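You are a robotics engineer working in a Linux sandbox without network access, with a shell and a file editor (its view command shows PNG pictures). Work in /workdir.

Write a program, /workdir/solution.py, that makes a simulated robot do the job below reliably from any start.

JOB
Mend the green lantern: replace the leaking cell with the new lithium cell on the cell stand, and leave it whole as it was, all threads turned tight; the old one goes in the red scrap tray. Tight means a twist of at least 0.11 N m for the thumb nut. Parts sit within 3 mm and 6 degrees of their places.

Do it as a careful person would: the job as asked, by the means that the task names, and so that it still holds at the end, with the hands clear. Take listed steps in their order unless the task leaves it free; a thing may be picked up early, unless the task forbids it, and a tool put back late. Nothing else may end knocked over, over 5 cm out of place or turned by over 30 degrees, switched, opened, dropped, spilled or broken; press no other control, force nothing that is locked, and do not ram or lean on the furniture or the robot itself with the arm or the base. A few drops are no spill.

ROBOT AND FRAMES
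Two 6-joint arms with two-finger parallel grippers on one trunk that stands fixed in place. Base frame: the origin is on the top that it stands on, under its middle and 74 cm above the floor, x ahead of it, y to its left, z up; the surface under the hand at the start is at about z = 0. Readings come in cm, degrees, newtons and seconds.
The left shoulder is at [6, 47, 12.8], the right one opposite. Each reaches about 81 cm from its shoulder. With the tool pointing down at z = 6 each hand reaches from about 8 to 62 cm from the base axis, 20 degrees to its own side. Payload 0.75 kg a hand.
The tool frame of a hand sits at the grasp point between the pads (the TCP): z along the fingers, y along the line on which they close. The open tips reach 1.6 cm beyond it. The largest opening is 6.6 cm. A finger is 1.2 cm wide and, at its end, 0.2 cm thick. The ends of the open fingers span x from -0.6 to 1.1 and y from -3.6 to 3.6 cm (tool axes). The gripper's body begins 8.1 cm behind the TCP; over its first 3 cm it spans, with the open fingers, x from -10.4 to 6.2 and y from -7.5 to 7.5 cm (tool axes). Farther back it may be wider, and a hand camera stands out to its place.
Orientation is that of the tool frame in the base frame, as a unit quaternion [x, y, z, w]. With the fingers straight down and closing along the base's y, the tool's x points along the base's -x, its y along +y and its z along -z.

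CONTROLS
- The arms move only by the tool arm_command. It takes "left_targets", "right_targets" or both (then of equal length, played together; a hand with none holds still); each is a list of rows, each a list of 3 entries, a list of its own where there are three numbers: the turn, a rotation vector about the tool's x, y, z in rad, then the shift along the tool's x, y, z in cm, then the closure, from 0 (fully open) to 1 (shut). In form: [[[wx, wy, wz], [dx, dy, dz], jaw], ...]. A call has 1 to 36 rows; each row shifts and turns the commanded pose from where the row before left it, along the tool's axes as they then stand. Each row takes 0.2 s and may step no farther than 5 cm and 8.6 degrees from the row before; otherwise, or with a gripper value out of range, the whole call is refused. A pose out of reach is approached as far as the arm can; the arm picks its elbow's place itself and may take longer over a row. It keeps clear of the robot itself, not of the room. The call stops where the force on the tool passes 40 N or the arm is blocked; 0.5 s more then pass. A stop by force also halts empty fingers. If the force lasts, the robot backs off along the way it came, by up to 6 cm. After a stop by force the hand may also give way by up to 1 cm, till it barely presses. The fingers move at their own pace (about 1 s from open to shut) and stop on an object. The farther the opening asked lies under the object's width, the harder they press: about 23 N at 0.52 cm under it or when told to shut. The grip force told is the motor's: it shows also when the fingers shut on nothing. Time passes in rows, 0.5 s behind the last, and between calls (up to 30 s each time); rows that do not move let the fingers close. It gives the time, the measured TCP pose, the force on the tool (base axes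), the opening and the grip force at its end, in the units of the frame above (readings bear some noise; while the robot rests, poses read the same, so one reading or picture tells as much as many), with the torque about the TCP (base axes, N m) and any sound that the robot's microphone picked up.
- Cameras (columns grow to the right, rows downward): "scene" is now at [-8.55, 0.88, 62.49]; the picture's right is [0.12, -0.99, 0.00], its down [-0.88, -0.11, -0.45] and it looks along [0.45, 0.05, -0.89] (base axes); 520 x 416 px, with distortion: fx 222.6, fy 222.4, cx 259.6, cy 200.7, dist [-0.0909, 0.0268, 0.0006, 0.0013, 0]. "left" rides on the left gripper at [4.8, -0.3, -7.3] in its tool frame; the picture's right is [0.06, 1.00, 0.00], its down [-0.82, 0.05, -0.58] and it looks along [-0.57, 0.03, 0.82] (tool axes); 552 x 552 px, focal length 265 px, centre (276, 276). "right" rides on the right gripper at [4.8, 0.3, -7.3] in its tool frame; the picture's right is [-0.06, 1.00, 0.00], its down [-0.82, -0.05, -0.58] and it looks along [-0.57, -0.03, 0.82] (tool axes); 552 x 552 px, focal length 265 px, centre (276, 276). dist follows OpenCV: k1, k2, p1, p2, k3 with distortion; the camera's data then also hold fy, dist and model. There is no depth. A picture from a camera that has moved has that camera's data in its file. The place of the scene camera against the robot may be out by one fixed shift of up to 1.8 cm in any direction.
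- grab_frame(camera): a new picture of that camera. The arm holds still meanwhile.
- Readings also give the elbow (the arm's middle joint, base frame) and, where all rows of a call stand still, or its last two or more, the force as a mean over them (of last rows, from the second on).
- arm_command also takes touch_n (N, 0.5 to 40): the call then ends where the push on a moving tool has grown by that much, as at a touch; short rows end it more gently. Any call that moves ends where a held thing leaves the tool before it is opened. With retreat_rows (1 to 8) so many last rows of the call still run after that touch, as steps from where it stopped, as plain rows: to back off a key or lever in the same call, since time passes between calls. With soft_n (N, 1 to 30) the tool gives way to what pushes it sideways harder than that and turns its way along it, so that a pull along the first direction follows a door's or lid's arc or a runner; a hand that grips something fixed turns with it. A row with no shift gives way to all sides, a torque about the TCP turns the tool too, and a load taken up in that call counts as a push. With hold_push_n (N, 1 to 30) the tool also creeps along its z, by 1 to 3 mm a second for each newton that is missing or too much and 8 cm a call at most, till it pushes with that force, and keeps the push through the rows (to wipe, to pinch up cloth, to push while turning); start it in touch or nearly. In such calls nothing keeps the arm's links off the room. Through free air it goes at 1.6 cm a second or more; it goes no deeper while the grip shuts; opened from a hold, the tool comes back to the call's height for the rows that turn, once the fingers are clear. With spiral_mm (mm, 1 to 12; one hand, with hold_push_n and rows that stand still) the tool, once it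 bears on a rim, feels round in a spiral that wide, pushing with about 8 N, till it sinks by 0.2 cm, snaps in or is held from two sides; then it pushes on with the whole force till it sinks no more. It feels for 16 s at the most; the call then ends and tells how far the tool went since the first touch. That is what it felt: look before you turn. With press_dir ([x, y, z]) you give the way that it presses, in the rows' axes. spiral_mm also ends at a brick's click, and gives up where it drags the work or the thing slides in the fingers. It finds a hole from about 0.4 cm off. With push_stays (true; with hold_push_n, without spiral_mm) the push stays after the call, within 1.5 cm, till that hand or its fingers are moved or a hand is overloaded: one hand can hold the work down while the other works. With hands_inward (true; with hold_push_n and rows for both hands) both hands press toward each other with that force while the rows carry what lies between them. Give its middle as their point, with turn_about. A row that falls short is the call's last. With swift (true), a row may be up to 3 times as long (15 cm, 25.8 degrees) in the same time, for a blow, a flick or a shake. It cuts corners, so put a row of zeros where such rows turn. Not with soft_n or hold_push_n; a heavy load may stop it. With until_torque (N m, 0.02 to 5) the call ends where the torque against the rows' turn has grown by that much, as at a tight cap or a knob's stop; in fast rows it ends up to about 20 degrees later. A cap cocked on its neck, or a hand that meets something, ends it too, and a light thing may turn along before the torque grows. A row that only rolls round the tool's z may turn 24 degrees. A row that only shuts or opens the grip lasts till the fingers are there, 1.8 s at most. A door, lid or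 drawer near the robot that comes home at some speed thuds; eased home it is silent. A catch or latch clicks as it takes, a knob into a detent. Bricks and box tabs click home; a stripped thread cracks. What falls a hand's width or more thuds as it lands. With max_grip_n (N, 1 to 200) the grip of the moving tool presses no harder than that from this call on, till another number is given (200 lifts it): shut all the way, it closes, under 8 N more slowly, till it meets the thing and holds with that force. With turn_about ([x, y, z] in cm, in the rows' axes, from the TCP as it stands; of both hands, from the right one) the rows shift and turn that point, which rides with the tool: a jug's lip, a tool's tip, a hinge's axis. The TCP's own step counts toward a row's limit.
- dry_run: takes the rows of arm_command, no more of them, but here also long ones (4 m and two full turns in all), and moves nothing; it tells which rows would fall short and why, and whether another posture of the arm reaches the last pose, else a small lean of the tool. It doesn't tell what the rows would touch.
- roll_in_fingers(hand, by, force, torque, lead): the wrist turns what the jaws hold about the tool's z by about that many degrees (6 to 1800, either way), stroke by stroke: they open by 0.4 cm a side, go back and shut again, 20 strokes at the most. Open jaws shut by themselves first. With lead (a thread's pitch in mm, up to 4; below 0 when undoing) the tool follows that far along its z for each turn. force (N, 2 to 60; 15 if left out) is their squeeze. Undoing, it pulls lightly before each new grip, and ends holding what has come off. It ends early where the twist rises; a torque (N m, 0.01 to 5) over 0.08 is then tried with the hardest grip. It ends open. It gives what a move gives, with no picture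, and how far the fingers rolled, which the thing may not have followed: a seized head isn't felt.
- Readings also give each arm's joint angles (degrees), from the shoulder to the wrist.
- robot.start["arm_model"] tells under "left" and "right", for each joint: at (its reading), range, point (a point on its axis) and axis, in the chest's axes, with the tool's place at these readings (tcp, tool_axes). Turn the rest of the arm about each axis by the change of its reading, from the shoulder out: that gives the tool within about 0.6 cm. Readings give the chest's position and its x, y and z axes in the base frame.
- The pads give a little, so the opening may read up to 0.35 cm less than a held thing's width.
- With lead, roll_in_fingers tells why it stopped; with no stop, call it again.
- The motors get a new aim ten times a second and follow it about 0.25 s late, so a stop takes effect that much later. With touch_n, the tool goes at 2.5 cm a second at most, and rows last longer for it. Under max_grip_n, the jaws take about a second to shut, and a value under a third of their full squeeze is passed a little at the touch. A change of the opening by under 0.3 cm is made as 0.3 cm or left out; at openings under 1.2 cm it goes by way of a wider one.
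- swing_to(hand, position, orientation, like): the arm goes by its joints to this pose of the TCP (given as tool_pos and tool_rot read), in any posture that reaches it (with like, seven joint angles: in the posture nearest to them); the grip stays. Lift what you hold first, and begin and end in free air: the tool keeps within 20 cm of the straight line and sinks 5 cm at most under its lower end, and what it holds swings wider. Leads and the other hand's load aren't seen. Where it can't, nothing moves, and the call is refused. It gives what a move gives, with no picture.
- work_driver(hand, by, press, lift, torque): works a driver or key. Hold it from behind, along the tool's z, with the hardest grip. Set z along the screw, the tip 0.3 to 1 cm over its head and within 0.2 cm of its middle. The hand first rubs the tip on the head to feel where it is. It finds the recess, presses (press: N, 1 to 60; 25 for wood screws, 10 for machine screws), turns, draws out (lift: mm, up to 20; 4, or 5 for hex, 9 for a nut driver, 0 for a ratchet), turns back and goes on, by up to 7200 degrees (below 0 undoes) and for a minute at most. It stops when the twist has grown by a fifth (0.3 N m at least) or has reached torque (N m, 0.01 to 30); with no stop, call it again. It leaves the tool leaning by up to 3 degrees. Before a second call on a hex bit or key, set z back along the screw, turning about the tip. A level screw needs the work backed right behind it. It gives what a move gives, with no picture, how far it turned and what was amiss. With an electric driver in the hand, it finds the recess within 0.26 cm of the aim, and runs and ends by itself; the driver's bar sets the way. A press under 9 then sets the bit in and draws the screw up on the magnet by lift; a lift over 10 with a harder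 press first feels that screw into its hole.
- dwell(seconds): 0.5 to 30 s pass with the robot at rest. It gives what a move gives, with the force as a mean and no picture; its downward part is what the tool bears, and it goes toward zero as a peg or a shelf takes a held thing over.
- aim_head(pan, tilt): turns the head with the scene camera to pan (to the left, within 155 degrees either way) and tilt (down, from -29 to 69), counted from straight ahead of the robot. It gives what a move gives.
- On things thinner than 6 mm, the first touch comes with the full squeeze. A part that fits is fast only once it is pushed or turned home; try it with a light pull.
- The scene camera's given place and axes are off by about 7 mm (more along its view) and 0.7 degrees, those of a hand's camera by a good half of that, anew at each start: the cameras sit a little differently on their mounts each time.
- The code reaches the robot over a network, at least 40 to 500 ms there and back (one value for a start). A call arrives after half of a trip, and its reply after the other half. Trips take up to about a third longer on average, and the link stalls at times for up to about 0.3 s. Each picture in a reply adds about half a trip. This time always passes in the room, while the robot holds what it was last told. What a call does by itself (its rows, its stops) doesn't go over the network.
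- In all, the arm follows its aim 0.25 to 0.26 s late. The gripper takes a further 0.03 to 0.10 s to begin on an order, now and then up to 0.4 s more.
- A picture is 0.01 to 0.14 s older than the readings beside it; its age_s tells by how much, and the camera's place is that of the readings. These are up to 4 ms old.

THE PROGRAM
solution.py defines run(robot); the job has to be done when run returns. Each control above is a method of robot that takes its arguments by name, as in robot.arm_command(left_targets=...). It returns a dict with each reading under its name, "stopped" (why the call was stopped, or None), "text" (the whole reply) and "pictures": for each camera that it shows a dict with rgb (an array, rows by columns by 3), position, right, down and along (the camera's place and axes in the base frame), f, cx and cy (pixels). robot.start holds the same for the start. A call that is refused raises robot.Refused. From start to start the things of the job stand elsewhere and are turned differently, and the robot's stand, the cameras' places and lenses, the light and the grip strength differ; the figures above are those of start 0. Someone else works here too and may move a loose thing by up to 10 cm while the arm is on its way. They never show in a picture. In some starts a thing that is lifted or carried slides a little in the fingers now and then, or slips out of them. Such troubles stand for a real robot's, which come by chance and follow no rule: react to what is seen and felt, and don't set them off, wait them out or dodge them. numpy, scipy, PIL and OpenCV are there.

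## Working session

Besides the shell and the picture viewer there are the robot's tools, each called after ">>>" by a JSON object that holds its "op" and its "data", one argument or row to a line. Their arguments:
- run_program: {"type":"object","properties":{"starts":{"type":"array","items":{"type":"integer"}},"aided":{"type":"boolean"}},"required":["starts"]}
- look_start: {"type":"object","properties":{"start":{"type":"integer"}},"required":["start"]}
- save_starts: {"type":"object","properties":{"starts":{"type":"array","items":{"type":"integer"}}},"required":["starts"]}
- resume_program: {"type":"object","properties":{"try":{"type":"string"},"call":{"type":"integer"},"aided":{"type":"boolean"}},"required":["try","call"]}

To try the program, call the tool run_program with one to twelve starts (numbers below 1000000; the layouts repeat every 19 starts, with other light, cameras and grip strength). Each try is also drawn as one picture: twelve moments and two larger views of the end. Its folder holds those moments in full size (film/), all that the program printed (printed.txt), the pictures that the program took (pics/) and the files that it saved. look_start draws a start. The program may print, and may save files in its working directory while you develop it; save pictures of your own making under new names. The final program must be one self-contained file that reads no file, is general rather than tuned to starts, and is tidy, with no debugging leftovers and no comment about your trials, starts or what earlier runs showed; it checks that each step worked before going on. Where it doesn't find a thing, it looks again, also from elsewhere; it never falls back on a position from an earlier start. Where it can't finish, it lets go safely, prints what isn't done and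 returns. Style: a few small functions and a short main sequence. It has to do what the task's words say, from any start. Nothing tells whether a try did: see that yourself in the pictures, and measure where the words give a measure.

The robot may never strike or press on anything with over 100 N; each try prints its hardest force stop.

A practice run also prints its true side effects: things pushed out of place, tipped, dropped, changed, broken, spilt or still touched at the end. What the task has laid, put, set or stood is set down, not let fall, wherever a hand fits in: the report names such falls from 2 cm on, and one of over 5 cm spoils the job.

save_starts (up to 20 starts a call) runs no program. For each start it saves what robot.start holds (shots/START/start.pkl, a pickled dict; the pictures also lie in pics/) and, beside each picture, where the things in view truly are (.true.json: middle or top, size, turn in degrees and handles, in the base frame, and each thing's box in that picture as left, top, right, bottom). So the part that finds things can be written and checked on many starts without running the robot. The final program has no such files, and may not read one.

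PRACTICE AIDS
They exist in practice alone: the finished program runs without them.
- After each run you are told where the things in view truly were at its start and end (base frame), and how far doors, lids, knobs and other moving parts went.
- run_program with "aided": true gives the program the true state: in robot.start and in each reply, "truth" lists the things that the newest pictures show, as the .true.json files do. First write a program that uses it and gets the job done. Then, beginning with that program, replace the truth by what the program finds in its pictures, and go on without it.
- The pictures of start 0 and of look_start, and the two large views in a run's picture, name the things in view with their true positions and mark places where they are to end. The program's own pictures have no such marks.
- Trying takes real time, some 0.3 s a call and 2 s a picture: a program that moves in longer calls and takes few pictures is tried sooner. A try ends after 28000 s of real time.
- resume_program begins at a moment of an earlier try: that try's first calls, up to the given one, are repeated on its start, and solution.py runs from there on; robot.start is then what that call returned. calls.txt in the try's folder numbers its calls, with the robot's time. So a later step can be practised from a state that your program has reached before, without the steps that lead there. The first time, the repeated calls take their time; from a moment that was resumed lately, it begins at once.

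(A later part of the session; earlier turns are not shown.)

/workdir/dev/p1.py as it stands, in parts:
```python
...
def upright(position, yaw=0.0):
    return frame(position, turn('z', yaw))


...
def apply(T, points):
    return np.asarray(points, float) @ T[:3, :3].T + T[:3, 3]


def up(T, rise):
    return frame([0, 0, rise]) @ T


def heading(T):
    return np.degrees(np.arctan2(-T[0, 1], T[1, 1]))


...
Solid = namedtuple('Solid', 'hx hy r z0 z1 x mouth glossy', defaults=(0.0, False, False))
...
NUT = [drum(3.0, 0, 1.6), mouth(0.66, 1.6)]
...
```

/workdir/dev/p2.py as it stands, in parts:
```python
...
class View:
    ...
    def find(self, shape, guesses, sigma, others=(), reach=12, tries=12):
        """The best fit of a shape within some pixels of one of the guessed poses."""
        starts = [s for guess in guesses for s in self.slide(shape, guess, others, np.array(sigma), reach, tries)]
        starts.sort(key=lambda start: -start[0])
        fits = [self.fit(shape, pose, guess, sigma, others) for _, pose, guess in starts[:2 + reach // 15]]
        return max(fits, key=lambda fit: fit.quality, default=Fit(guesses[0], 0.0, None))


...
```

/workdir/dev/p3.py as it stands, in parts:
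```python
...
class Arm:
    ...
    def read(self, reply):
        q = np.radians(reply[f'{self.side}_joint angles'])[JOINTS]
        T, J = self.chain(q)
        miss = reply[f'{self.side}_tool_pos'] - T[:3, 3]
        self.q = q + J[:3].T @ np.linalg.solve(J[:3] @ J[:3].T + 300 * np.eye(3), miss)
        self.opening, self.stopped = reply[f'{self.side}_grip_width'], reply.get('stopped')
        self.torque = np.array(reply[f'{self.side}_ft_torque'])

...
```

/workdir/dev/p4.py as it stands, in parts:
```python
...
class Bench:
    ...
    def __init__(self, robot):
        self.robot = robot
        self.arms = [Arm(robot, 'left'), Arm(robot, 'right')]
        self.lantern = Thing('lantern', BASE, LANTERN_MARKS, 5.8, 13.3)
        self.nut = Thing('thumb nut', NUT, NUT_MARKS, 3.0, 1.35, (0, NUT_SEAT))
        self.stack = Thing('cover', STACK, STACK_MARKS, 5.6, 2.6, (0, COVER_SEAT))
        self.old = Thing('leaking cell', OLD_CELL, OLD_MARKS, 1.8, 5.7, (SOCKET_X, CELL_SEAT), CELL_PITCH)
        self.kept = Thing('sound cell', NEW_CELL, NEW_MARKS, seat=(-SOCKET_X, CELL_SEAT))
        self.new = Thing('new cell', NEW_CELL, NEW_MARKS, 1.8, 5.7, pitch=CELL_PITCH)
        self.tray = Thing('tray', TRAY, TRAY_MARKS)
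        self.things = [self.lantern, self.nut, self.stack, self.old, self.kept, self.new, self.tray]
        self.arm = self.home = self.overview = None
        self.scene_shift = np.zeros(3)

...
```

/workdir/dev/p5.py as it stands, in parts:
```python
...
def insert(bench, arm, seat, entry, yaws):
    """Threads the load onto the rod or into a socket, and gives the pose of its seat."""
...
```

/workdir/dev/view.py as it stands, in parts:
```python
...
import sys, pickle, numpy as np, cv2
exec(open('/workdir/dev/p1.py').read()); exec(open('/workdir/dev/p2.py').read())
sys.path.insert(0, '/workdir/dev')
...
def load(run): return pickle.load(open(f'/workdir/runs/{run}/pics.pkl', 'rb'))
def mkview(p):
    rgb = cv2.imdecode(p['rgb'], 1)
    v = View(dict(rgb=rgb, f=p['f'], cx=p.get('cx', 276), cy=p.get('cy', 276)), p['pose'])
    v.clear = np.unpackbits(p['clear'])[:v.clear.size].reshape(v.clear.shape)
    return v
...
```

```bash
cd /workdir && head -8 runs/031_start49/log.txt | cut -c1-150;  grep -A16 "=== step 6" runs/031_start49/log.txt | head -3; grep -n "spot\|measure new" runs/031_start49/log.txt | head -30 | cut -c1-150; ls runs/031_start49/pics | head; cat > /tmp/t.py <<'EOF'
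import sys; sys.path.insert(0,'/workdir/dev')
from view import *
exec(open('/workdir/dev/p3.py').read()); exec(open('/workdir/dev/p4.py').read())
import glob
for run in ['030_start41'] + [d.split('/')[-1] for d in sorted(glob.glob('/workdir/runs/031_*'))]:
    P = load(run); n = next(i for i, p in enumerate(P) if p['load'] == 'thumb nut'); v = mkview(P[n])
    last = [f for f in P[n-1]['fits'] if len(f['shape']) > 10][-1]; sh = [Solid(*s) for s in last['shape']]
    sh = [s for s in sh if s.z0 < 14.3]
    at = upright([*apply(last['pose'], [0,0,13.3])[:2], 0], heading(last['pose'])); nut = P[n]['tool'] @ P[n]['held']
    rise = nut[2, 3] - 14.6
    print(run, n, round(rise, 2), [round(v.find(sh, [up(at, z)], [0.4, 0.4, 0.15, .005, .005, .15], [(NUT, nut)], 14).quality, 2) for z in (0, rise)], [round(v.find(sh, [up(at, z)], [0.1, 0.1, 0.1, .002, .002, .02], [(NUT, nut)], 4, 1).quality, 2) for z in (0, rise)])
EOF
python3 /tmp/t.py; python3 dev/view.py 031_start53 /tmp/a.png 35 --cols 1 --size 552 --which -1
```

```text
   0 === step 0 find_things clock 0
   1   l move [32.01 47.02 25.  ] err [-0.11  0.12 -0.14] [ 1.  -0.2 -0. ] F [-0.2, 0.0, -1.2] w 6.59
   2   r move [ 31.99 -46.98  25.  ] err [-0.13 -0.15  0.12] [-0.5 -1.  -0.1] F [-0.9, -0.2, -0.6] w 6.59
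   4     spot [32.17  3.33  0.  ] 0.83
   4     spot [13.93 45.57  0.  ] 0.92
   4     spot [ 32.24 -25.09   0.  ] 0.88
   5   l move [32.01 47.02 25.  ] err [ 0.01 -0.2   0.03] [ 0.6 -0.2 -0.1] F [0.8, -0.8, 0.3] w 6.59
   6   r move [ 31.99 -46.98  25.  ] err [-0.07  0.05 -0.13] [-0.3  0.5  0. ] F [-1.1, -0.6, -3.1] w 6.59
 381 === step 6 fit_new_cell clock 771.2
 382   r move [ 32.58 -26.76  19.5 ] err [ 0.04  0.09 -0.05] [-0.1 -0.1  0. ] F [1.0, -0.8, -0.1] w 3.34
 383   r move [ 31.99 -46.98  25.  ] err [-0.23 -0.06 -0.09] [-0.2  0.2 -0.1] F [-0.9, -0.7, -0.9] w 3.34
4:   4     spot [32.17  3.33  0.  ] 0.83
5:   4     spot [13.93 45.57  0.  ] 0.92
6:   4     spot [ 32.24 -25.09   0.  ] 0.88
416: 401     spot [ 9.63 34.83  0.  ] 0.33
417: 401   measure new cell False [13.39 44.44  0.  ] -0.0 None proud 0.0 true [29.4, 9.9] z0.5 yaw -95.0 tilt 0
421: 404     spot [12.15 34.86  0.  ] 0.33
422: 404   measure new cell False [13.39 44.44  0.  ] -0.0 None proud 0.0 true [29.4, 9.9] z0.5 yaw -95.0 tilt 0
425: 408     spot [13.33 44.    0.  ] 0.83
429: 411     spot [18.88 47.53  0.  ] 0.42
430: 411   measure new cell False [13.33 44.    0.  ] -0.0 None proud 0.0 true [29.4, 9.9] z0.5 yaw -95.0 tilt 0
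434: 414     spot [ 9.4  34.93  0.  ] 0.33
435: 414   measure new cell False [13.33 44.    0.  ] -0.0 None proud 0.0 true [29.4, 9.9] z0.5 yaw -95.0 tilt 0
439: 417     spot [11.3  34.66  0.  ] 0.33
440: 417   measure new cell False [13.33 44.    0.  ] -0.0 None proud 0.0 true [29.4, 9.9] z0.5 yaw -95.0 tilt 0
443: 421     spot [13.33 44.    0.  ] 0.83
447: 424     spot [ 5.12 49.    0.  ] 0.58
448: 424   measure new cell False [13.33 44.    0.  ] -0.0 None proud 0.0 true [29.4, 9.9] z0.5 yaw -95.0 tilt 0
452: 427     spot [ 8.73 34.72  0.  ] 0.33
453: 427   measure new cell False [13.33 44.    0.  ] -0.0 None proud 0.0 true [29.4, 9.9] z0.5 yaw -95.0 tilt 0
478: 450     spot [18.48 46.64  0.  ] 0.42
479: 450   measure new cell False [13.33 44.    0.  ] -0.0 None proud 0.0 true [29.4, 9.9] z0.5 yaw -95.0 tilt 0
483: 453     spot [11.6  34.61  0.  ] 0.33
484: 453   measure new cell False [13.33 44.    0.  ] -0.0 None proud 0.0 true [29.4, 9.9] z0.5 yaw -95.0 tilt 0
487: 457     spot [13.33 44.    0.  ] 0.83
491: 460     spot [17.32 49.05  0.  ] 0.5
492: 460   measure new cell False [13.33 44.    0.  ] -0.0 None proud 0.0 true [29.4, 9.9] z0.5 yaw -95.0 tilt 0
496: 463     spot [ 8.81 34.67  0.  ] 0.33
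497: 463   measure new cell False [13.33 44.    0.  ] -0.0 None proud 0.0 true [29.4, 9.9] z0.5 yaw -95.0 tilt 0
501: 466     spot [11.56 34.6   0.  ] 0.33
502: 466   measure new cell False [13.33 44.    0.  ] -0.0 None proud 0.0 true [29.4, 9.9] z0.5 yaw -95.0 tilt 0
000_left.json
000_left.png
000_right.json
000_right.png
000_scene.json
000_scene.png
006_scene.json
006_scene.png
012_left.json
012_left.png
030_start41 21 1.19 [np.float64(0.6), np.float64(0.85)] [np.float64(0.63), np.float64(0.8)]
031_start41 22 2.01 [np.float64(0.67), np.float64(0.56)] [np.float64(0.66), np.float64(0.55)]
031_start45 279 1.83 [np.float64(0.75), np.float64(0.44)] [np.float64(0.75), np.float64(0.37)]
031_start47 35 2.1 [np.float64(0.8), np.float64(0.51)] [np.float64(0.8), np.float64(0.45)]
031_start48 22 1.67 [np.float64(0.89), np.float64(0.78)] [np.float64(0.78), np.float64(0.57)]
031_start49 35 1.84 [np.float64(0.73), np.float64(0.65)] [np.float64(0.67), np.float64(0.56)]
031_start50 22 1.97 [np.float64(0.98), np.float64(0.66)] [np.float64(0.98), np.float64(0.68)]
031_start51 35 1.85 [np.float64(0.77), np.float64(0.75)] [np.float64(0.55), np.float64(0.44)]
031_start52 35 1.83 [np.float64(0.8), np.float64(0.53)] [np.float64(0.79), np.float64(0.47)]
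031_start53 35 1.73 [np.float64(0.72), np.float64(0.76)] [np.float64(0.73), np.float64(0.61)]
031_start54 23 2.13 [np.float64(0.94), np.float64(0.57)] [np.float64(0.93), np.float64(0.55)]
031_start55 22 2.07 [np.float64(0.97), np.float64(0.68)] [np.float64(0.97), np.float64(0.67)]
031_start56 314 1.8 [np.float64(0.62), np.float64(0.49)] [np.float64(0.84), np.float64(0.47)]
```

View /tmp/a.png

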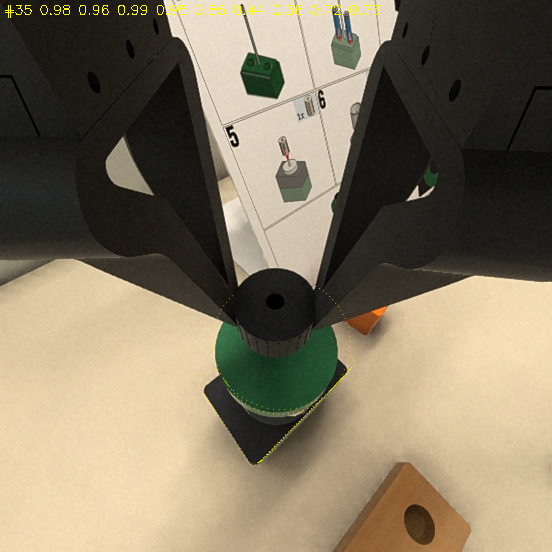

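```bash
cd /workdir && wc -l dev/p*.py && cat dev/p1.py dev/p2.py
```

```text
  163 dev/p1.py
  169 dev/p2.py
  253 dev/p3.py
  236 dev/p4.py
  492 dev/p5.py
   19 dev/pecks.py
   13 dev/plot.py
 1345 total
"""Swaps the leaking cell of the lantern.

The thumb nut comes off, the cover is lifted off the rod with all that stands on it, the cells
are changed, and all goes back in reverse. Things are found by colour, then measured by fitting
their edges in the hand cameras' pictures. Lengths are in cm; poses are 4 x 4 matrices.
"""
from collections import namedtuple
from contextlib import contextmanager
from functools import cached_property
from itertools import product

import cv2
import numpy as np
from numpy.linalg import inv, norm
from scipy.linalg import block_diag
from scipy.spatial.transform import Rotation


class Trouble(Exception):
    """A step has not worked."""


# ---------------------------------------------------------------- poses

def frame(position=(0, 0, 0), axes=np.eye(3)):
    T = np.eye(4)
    T[:3, :3], T[:3, 3] = axes, position
    return T


def turn(axis, degrees):
    return Rotation.from_euler(axis, degrees, degrees=True).as_matrix()


def upright(position, yaw=0.0):
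    return frame(position, turn('z', yaw))


def pointing(position, yaw, pitch=0.0):
    """A tool pose with the fingers down, or pitched forward, and the camera behind them."""
    return frame(position, turn('z', yaw) @ turn('y', -pitch) @ np.diag([-1.0, 1.0, -1.0]))


def nudge(x):
    return frame(x[:3], Rotation.from_rotvec(x[3:]).as_matrix())


def twist(T):
    return np.r_[T[:3, 3], Rotation.from_matrix(T[:3, :3]).as_rotvec()]


def apply(T, points):
    return np.asarray(points, float) @ T[:3, :3].T + T[:3, 3]


def up(T, rise):
    return frame([0, 0, rise]) @ T


def heading(T):
    return np.degrees(np.arctan2(-T[0, 1], T[1, 1]))


def lean(T):
    return np.degrees(np.arccos(np.clip(T[2, 2], -1, 1)))


def apart(A, B):
    return norm(A[:2, 3] - B[:2, 3])


def wrap(angle, period=360):
    return (angle + period / 2) % period - period / 2


def unit(v):
    return v / (norm(v, axis=-1, keepdims=True) + 1e-12)


# ---------------------------------------------------------------- shapes

# An upright prism with half sizes hx, hy and corner radius r. A mouth is just the rim of a hole;
# the flanks of a glossy solid mirror what is round them, and count for less.
Solid = namedtuple('Solid', 'hx hy r z0 z1 x mouth glossy', defaults=(0.0, False, False))


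def drum(diameter, z0, z1, **kind):
    return Solid(diameter / 2, diameter / 2, diameter / 2, z0, z1, **kind)


def mouth(diameter, z):
    return drum(diameter, z, z, mouth=True)


def shifted(shape, z, x=0.0):
    return [s._replace(z0=s.z0 + z, z1=s.z1 + z, x=s.x + x) for s in shape]


COVER_SEAT, NUT_SEAT, CELL_SEAT = 4.2, 14.0, 0.5
SOCKET_X, SOCKET_TOP, ROD_TOP = 2.12, 4.8, 15.2
THREAD, PITCH = 0.6, 0.1
NUT = [drum(3.0, 0, 1.6), mouth(0.66, 1.6)]
OLD_CELL = [drum(1.77, 0, 6.45, glossy=True), mouth(0.76, 6.6)]
NEW_CELL = [drum(1.8, 0, 4.85, glossy=True), drum(1.72, 4.85, 6.45, glossy=True)]
COVER = [Solid(4.2, 2.8, 0.4, 0, 3.4)]
GLOBE = [drum(5.4, 3.4, 8.4)]
HOOD = [drum(5.8, 8.4, 9.8), mouth(0.72, 9.8)]
STACK = COVER + [drum(4.5, 3.4, 4.4), drum(2.2, 4.4, 7.7)] + HOOD
BASE = [Solid(4.2, 2.8, 0.35, 0, COVER_SEAT), Solid(3.82, 2.42, 0.33, COVER_SEAT, SOCKET_TOP),
        drum(0.56, SOCKET_TOP, ROD_TOP)]
TRAY, TRAY_FLOOR = [Solid(7.5, 5.5, 0.8, 0, 2.7)], 0.4


def rim(solid, step):
    """Points round a solid's cross-section, and their outward normals."""
    a, b = solid.hx - solid.r, solid.hy - solid.r
    corners = np.array([[a, b], [-a, b], [-a, -b], [a, -b]])
    centres, angles = [], []
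    for k, corner in enumerate(corners):
        side = corners[(k + 1) % 4] - corner
        n, m = max(4, int(solid.r * np.pi / 2 / step)), int(norm(side) / step)
        centres += [corner] * n + [corner + side * (i + 0.5) / m for i in range(m)]
        angles += list(k + (np.arange(n) + 0.5) / n) + [k + 1] * m
    angles = np.array(angles) * np.pi / 2
    normals = np.c_[np.cos(angles), np.sin(angles)]
    return np.array(centres) + solid.r * normals + [solid.x, 0], normals


def contour(shape, eye, step):
    """Points and tangents of a shape's rims, and of its flanks as an eye sees them."""
    points, tangents = [], []
    for solid in shape:
        p, n = rim(solid, step)
        for z in {solid.z0, solid.z1}:
            points.append(np.c_[p, np.full(len(p), z)])
            tangents.append(np.c_[-n[:, 1], n[:, 0], np.zeros(len(p))])
        facing = ((eye[:2] - p) * n).sum(1)
        z = np.arange(solid.z0 + step / 2, solid.z1, step * (5 if solid.glossy else 1))
        for i in np.flatnonzero(facing * np.roll(facing, -1) < 0):
            pair = [i, (i + 1) % len(p)]
            share = np.abs(facing[pair[::-1]]) / np.abs(facing[pair]).sum()
            flank = share @ (p - solid.r * n)[pair] + solid.r * unit(share @ n[pair])
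            points.append(np.c_[np.tile(flank, (len(z), 1)), z])
            tangents.append(np.tile([0, 0, 1.0], (len(z), 1)))
    return np.vstack(points), np.vstack(tangents)


def hidden(points, eye, shape, grow):
    """Which points a slightly grown or shrunk shape hides from an eye."""
    behind = np.zeros(len(points), bool)
    rays = eye - points + 1e-9
    for s in shape:
        if s.mouth:
            continue
        a = (np.array([s.x - s.hx, -s.hy, s.z0]) - grow - points) / rays
        b = (np.array([s.x + s.hx, s.hy, s.z1]) + grow - points) / rays
        enter, leave = np.minimum(a, b).max(1).clip(0, 1), np.maximum(a, b).min(1).clip(0, 1)
        t = enter[:, None] + np.outer(leave - enter, np.linspace(0, 1, 9))
        out = np.abs(points[:, None, :2] + t[..., None] * rays[:, None, :2] - [s.x, 0]) - [s.hx - s.r, s.hy - s.r]
        behind |= (leave > enter) & (norm(out.clip(0), axis=2).min(1) < s.r + grow)
    return behind


# ---------------------------------------------------------------- pictures

# Corners of a finger in the tool frame, y counted from its inner face.
FINGER_EDGE = np.array([[1.602, 1.819, -2.13], [0.896, 0.163, 1.47], [0.896, 0.008, 1.47],
                        [-0.088, 0.008, 1.47], [-1.929, 0.516, -3.63]])
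FINGER_MASK = np.array([[1.6, 1.82, -2], [0.9, 0.16, 1.6], [0.9, 0, 1.6], [-0.09, 0, 1.6],
                        [-2.9, 0.6, -6.2], [-2.9, 0.6, -9], [2, 9, -9], [3, 4.95, -5]])
GRID, POLE_FOOT = 0.5, 10
TABLE = np.stack(np.meshgrid(np.arange(5, 56, GRID), np.arange(-50, 50, GRID), [0], indexing='ij'), -1)[:, :, 0]

Fit = namedtuple('Fit', 'pose quality information')


class View:
    """A picture without distortion, and the pose of the camera that took it."""

    def __init__(self, picture, pose):
        self.rgb, self.f, self.pose = picture['rgb'], picture['f'], pose
        self.centre = np.array([picture['cx'], picture['cy']]) - 0.5
        if 'dist' in picture:
            K = np.array([[self.f, 0, self.centre[0]], [0, self.f, self.centre[1]], [0, 0, 1]])
            self.rgb = cv2.undistort(self.rgb, K, np.array(picture['dist'], float))
        self.tone = cv2.GaussianBlur(np.log(self.rgb.astype(np.float32) + 20), (0, 0), 0.7)
        self.gx, self.gy = (cv2.Sobel(self.tone, -1, i, 1 - i, ksize=1) / 2 for i in (1, 0))
        self.clear = np.pad(np.ones(np.array(self.rgb.shape[:2]) - 6, np.uint8), 3)

    def blank(self, corners):
        outline = [self.pixels(corners).round().astype(np.int32)]
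        cv2.fillPoly(self.clear, outline, 0)
        cv2.polylines(self.clear, outline, True, 0, 5)

    def pixels(self, points):
        p = apply(inv(self.pose), points)
        return p[..., :2] / p[..., 2:].clip(0.5) * self.f + self.centre

    def sample(self, image, pixels):
        i = np.round(pixels).astype(int).clip(0, np.array(self.clear.shape[::-1]) - 1)
        return image[i[..., 1], i[..., 0]]

    def across(self, pixels, normals, offsets):
        """Colour gradients across and along edges, at some offsets to their sides."""
        at = (pixels[:, None] + offsets[:, None] * normals[:, None]).astype(np.float32)
        gx, gy = (cv2.remap(g, at, None, cv2.INTER_CUBIC) for g in (self.gx, self.gy))
        nx, ny = normals[:, None, :1], normals[:, None, 1:]
        return gx * nx + gy * ny, gx * ny - gy * nx, self.sample(self.clear, at)

    @cached_property
    def edge_maps(self):
        """Blurred edge strength at half size, for each of eight directions."""
        maps = []
        for a in np.arange(8) * np.pi / 8:
            across = norm(self.gx * np.cos(a) + self.gy * np.sin(a), axis=2)
            along = norm(self.gx * np.sin(a) - self.gy * np.cos(a), axis=2)
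            strength = np.tanh((across - 1.5 * along).clip(0) / 0.08).astype(np.float32) * self.clear
            maps.append(cv2.GaussianBlur(cv2.dilate(strength, np.ones((3, 3))), (0, 0), 1.2)[::2, ::2])
        return np.array(maps)

    @cached_property
    def colours(self):
        """Masks of the colours that matter, judged against the table's own."""
        at = self.pixels(TABLE[10:80:2, 40:160:2])
        seen = self.sample(self.tone, at)[self.sample(self.clear, at) > 0]
        r, g, b = np.moveaxis(self.tone - np.median(seen, axis=0), 2, 0)
        masks = dict(green=(g - r > 0.3) & (g - b > 0.05) & (g < -0.25), blue=(b - r > 0.25) & (b - g > 0.08),
                     red=(r - g > 0.6) & (g - b < 0.3), brown=(r - b > 0.2) & (g < -0.4),
                     dark=(g < -0.8) & (abs(r - g) < 0.25), table=(abs(r - g) < 0.08) & (abs(g - b) < 0.1) & (g > -0.7))
        masks['other'] = ~(masks['green'] | masks['blue'] | masks['red'] | masks['dark'])
        return {name: mask & (self.clear > 0) for name, mask in masks.items()}

    def share(self, marks, places):
        """How many of a thing's colour marks show, were it to stand at some places."""
        toward = unit((self.pose[:3, 3] - places) * [1, 1, 0])
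        beside = np.cross([0, 0, 1], toward)
        return np.mean([self.sample(self.colours[colour], self.pixels(places + a * toward + b * beside + [0, 0, z]))
                        for colour, a, b, z in marks], axis=0)

    def spot(self, marks, near=None):
        """Where on the table a thing's colour marks fit best, and the share of them that do."""
        score = self.share(marks, TABLE)
        smooth = cv2.GaussianBlur(score, (0, 0), 1) * (norm(TABLE, axis=2) > POLE_FOOT)
        if near is not None:
            smooth -= 0.02 * (norm((TABLE - near[:3, 3])[..., :2], axis=2) - 11).clip(0)
        peak = TABLE.reshape(-1, 3)[smooth.argmax()]
        top = (norm(TABLE - peak, axis=2) < 4) & (smooth > smooth.max() - 0.03)
        return TABLE[top].mean(0), score[top].max()

    def edges(self, shape, pose, others, step=0.2):
        """Points and tangents of the edges of a shape that neither it nor other shapes hide."""
        eye = (inv(pose) @ self.pose)[:3, 3]
        points, tangents = contour(shape, eye, step)
        keep = ~hidden(points, eye, shape, -0.02)
        for other, at in others:
            keep &= ~hidden(apply(inv(at) @ pose, points), (inv(at) @ self.pose)[:3, 3], other, 0.03)
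        return points[keep], tangents[keep]

    def trace(self, points, tangents, pose):
        pixels = self.pixels(apply(pose, points))
        along = unit(self.pixels(apply(pose, points + 0.01 * tangents)) - pixels)
        return pixels, np.c_[-along[:, 1], along[:, 0]]

    def slide(self, shape, guess, others, sigma, reach, tries):
        """Scored poses: variations of a guess, each slid across the picture to its best match."""
        points, tangents = self.edges(shape, guess, others, 0.4 if shape[0].hx > 2 else 0.2)
        if len(points) < 10:
            return []
        h, eye, middle = reach // 2, self.pose[:3, 3], frame(points.mean(0))
        padded = np.pad(self.edge_maps, ((0, 0), (2 * h + 1,) * 2, (2 * h + 1,) * 2))
        windows = np.lib.stride_tricks.sliding_window_view(padded, (2 * h + 1,) * 2, (1, 2))
        aim, random, found = (guess @ middle)[:3, 3], np.random.default_rng(0), []
        for k in range(tries):
            pose = guess @ middle @ nudge(random.normal(size=6) * sigma * 0.6 * (k > 0))
            pose[:3, 3] = eye + unit(aim - eye) * norm(pose[:3, 3] - eye)
            pixels, normals = self.trace(points, tangents, pose @ inv(middle))
            way = np.round(np.arctan2(normals[:, 1], normals[:, 0]) / np.pi * 8).astype(int) % 8
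            i = (np.round(pixels / 2).astype(int) + h + 1).clip(0, np.array(windows.shape[2:0:-1]) - 1)
            score = windows[way, i[:, 1], i[:, 0]].mean(0)
            shift = 2 * (np.array(np.unravel_index(score.argmax(), score.shape))[::-1] - h)
            ray = self.pose[:3, :3] @ np.r_[(self.pixels(aim) + shift - self.centre) / self.f, 1]
            swing = Rotation.align_vectors([unit(ray)], [unit(aim - eye)])[0].as_matrix()
            found.append((score.max(), frame(eye, swing) @ frame(-eye) @ pose @ inv(middle), guess))
        return found

    def fit(self, shape, pose, guess, sigma, others):
        """Draws a pose onto the nearest edges, held near a guess by its standard deviations."""
        prior = np.diag(np.asarray(sigma, float) ** -2)
        for reach in (6, 4, 3, 2, 1.5, 1.5):
            points, tangents = self.edges(shape, pose, others)
            pixels, normals = self.trace(points, tangents, pose)
            keep = self.sample(self.clear, pixels) > 0
            if keep.sum() < 20:
                return Fit(pose, 0.0, prior)
            points, pixels, normals = points[keep], pixels[keep], normals[keep]
            offsets = np.arange(-reach, reach + 0.01, 0.25)
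            across, along, clear = self.across(pixels, normals, offsets)
            miss, slope = crest((norm(across, axis=2) - 0.7 * norm(along, axis=2)).clip(0) * clear, offsets, 0.06)
            strength = np.tanh(slope / 0.04) ** 2
            J = np.stack([((self.pixels(apply(pose @ nudge(e), points)) - pixels) * normals).sum(1) / 1e-4
                          for e in 1e-4 * np.eye(6)], 1)
            step, information = robust_step(J, miss, strength, reach, prior, twist(inv(guess) @ pose))
            pose = pose @ nudge(step)
        return Fit(pose, np.mean(strength * (abs(miss - J @ step) < 0.8)), information)

    def find(self, shape, guesses, sigma, others=(), reach=12, tries=12):
        """The best fit of a shape within some pixels of one of the guessed poses."""
        starts = [s for guess in guesses for s in self.slide(shape, guess, others, np.array(sigma), reach, tries)]
        starts.sort(key=lambda start: -start[0])
        fits = [self.fit(shape, pose, guess, sigma, others) for _, pose, guess in starts[:2 + reach // 15]]
        return max(fits, key=lambda fit: fit.quality, default=Fit(guesses[0], 0.0, None))


def crest(profiles, offsets, strong):
    """The place and height of each profile's best peak: a strong one, near the middle."""
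    a, b, c = profiles[:, :-2], profiles[:, 1:-1], profiles[:, 2:]
    height = b * ((b >= c) & (b > a)).astype(float)
    place = offsets[1:-1] + (0.125 * (a - c) / np.minimum(a - 2 * b + c, -1e-9)).clip(-0.25, 0.25)
    best = (np.tanh(height / strong) * np.exp(-0.5 * (offsets[1:-1] / offsets[-1]) ** 2)).argmax(1)
    return place[np.arange(len(best)), best], height[np.arange(len(best)), best]


def robust_step(J, miss, strength, reach, prior, offset):
    """A least-squares step that plays down stray edges."""
    step = np.zeros(6)
    for scale in reach / np.array([2, 3, 4, 4]):
        weight = strength / (1 + ((J @ step - miss) / scale) ** 2) / max(1.0, scale) ** 2
        information = J.T @ (J * weight[:, None]) + prior
        step = np.linalg.solve(information, J.T @ (weight * miss) - prior @ offset)
    return step, information
```

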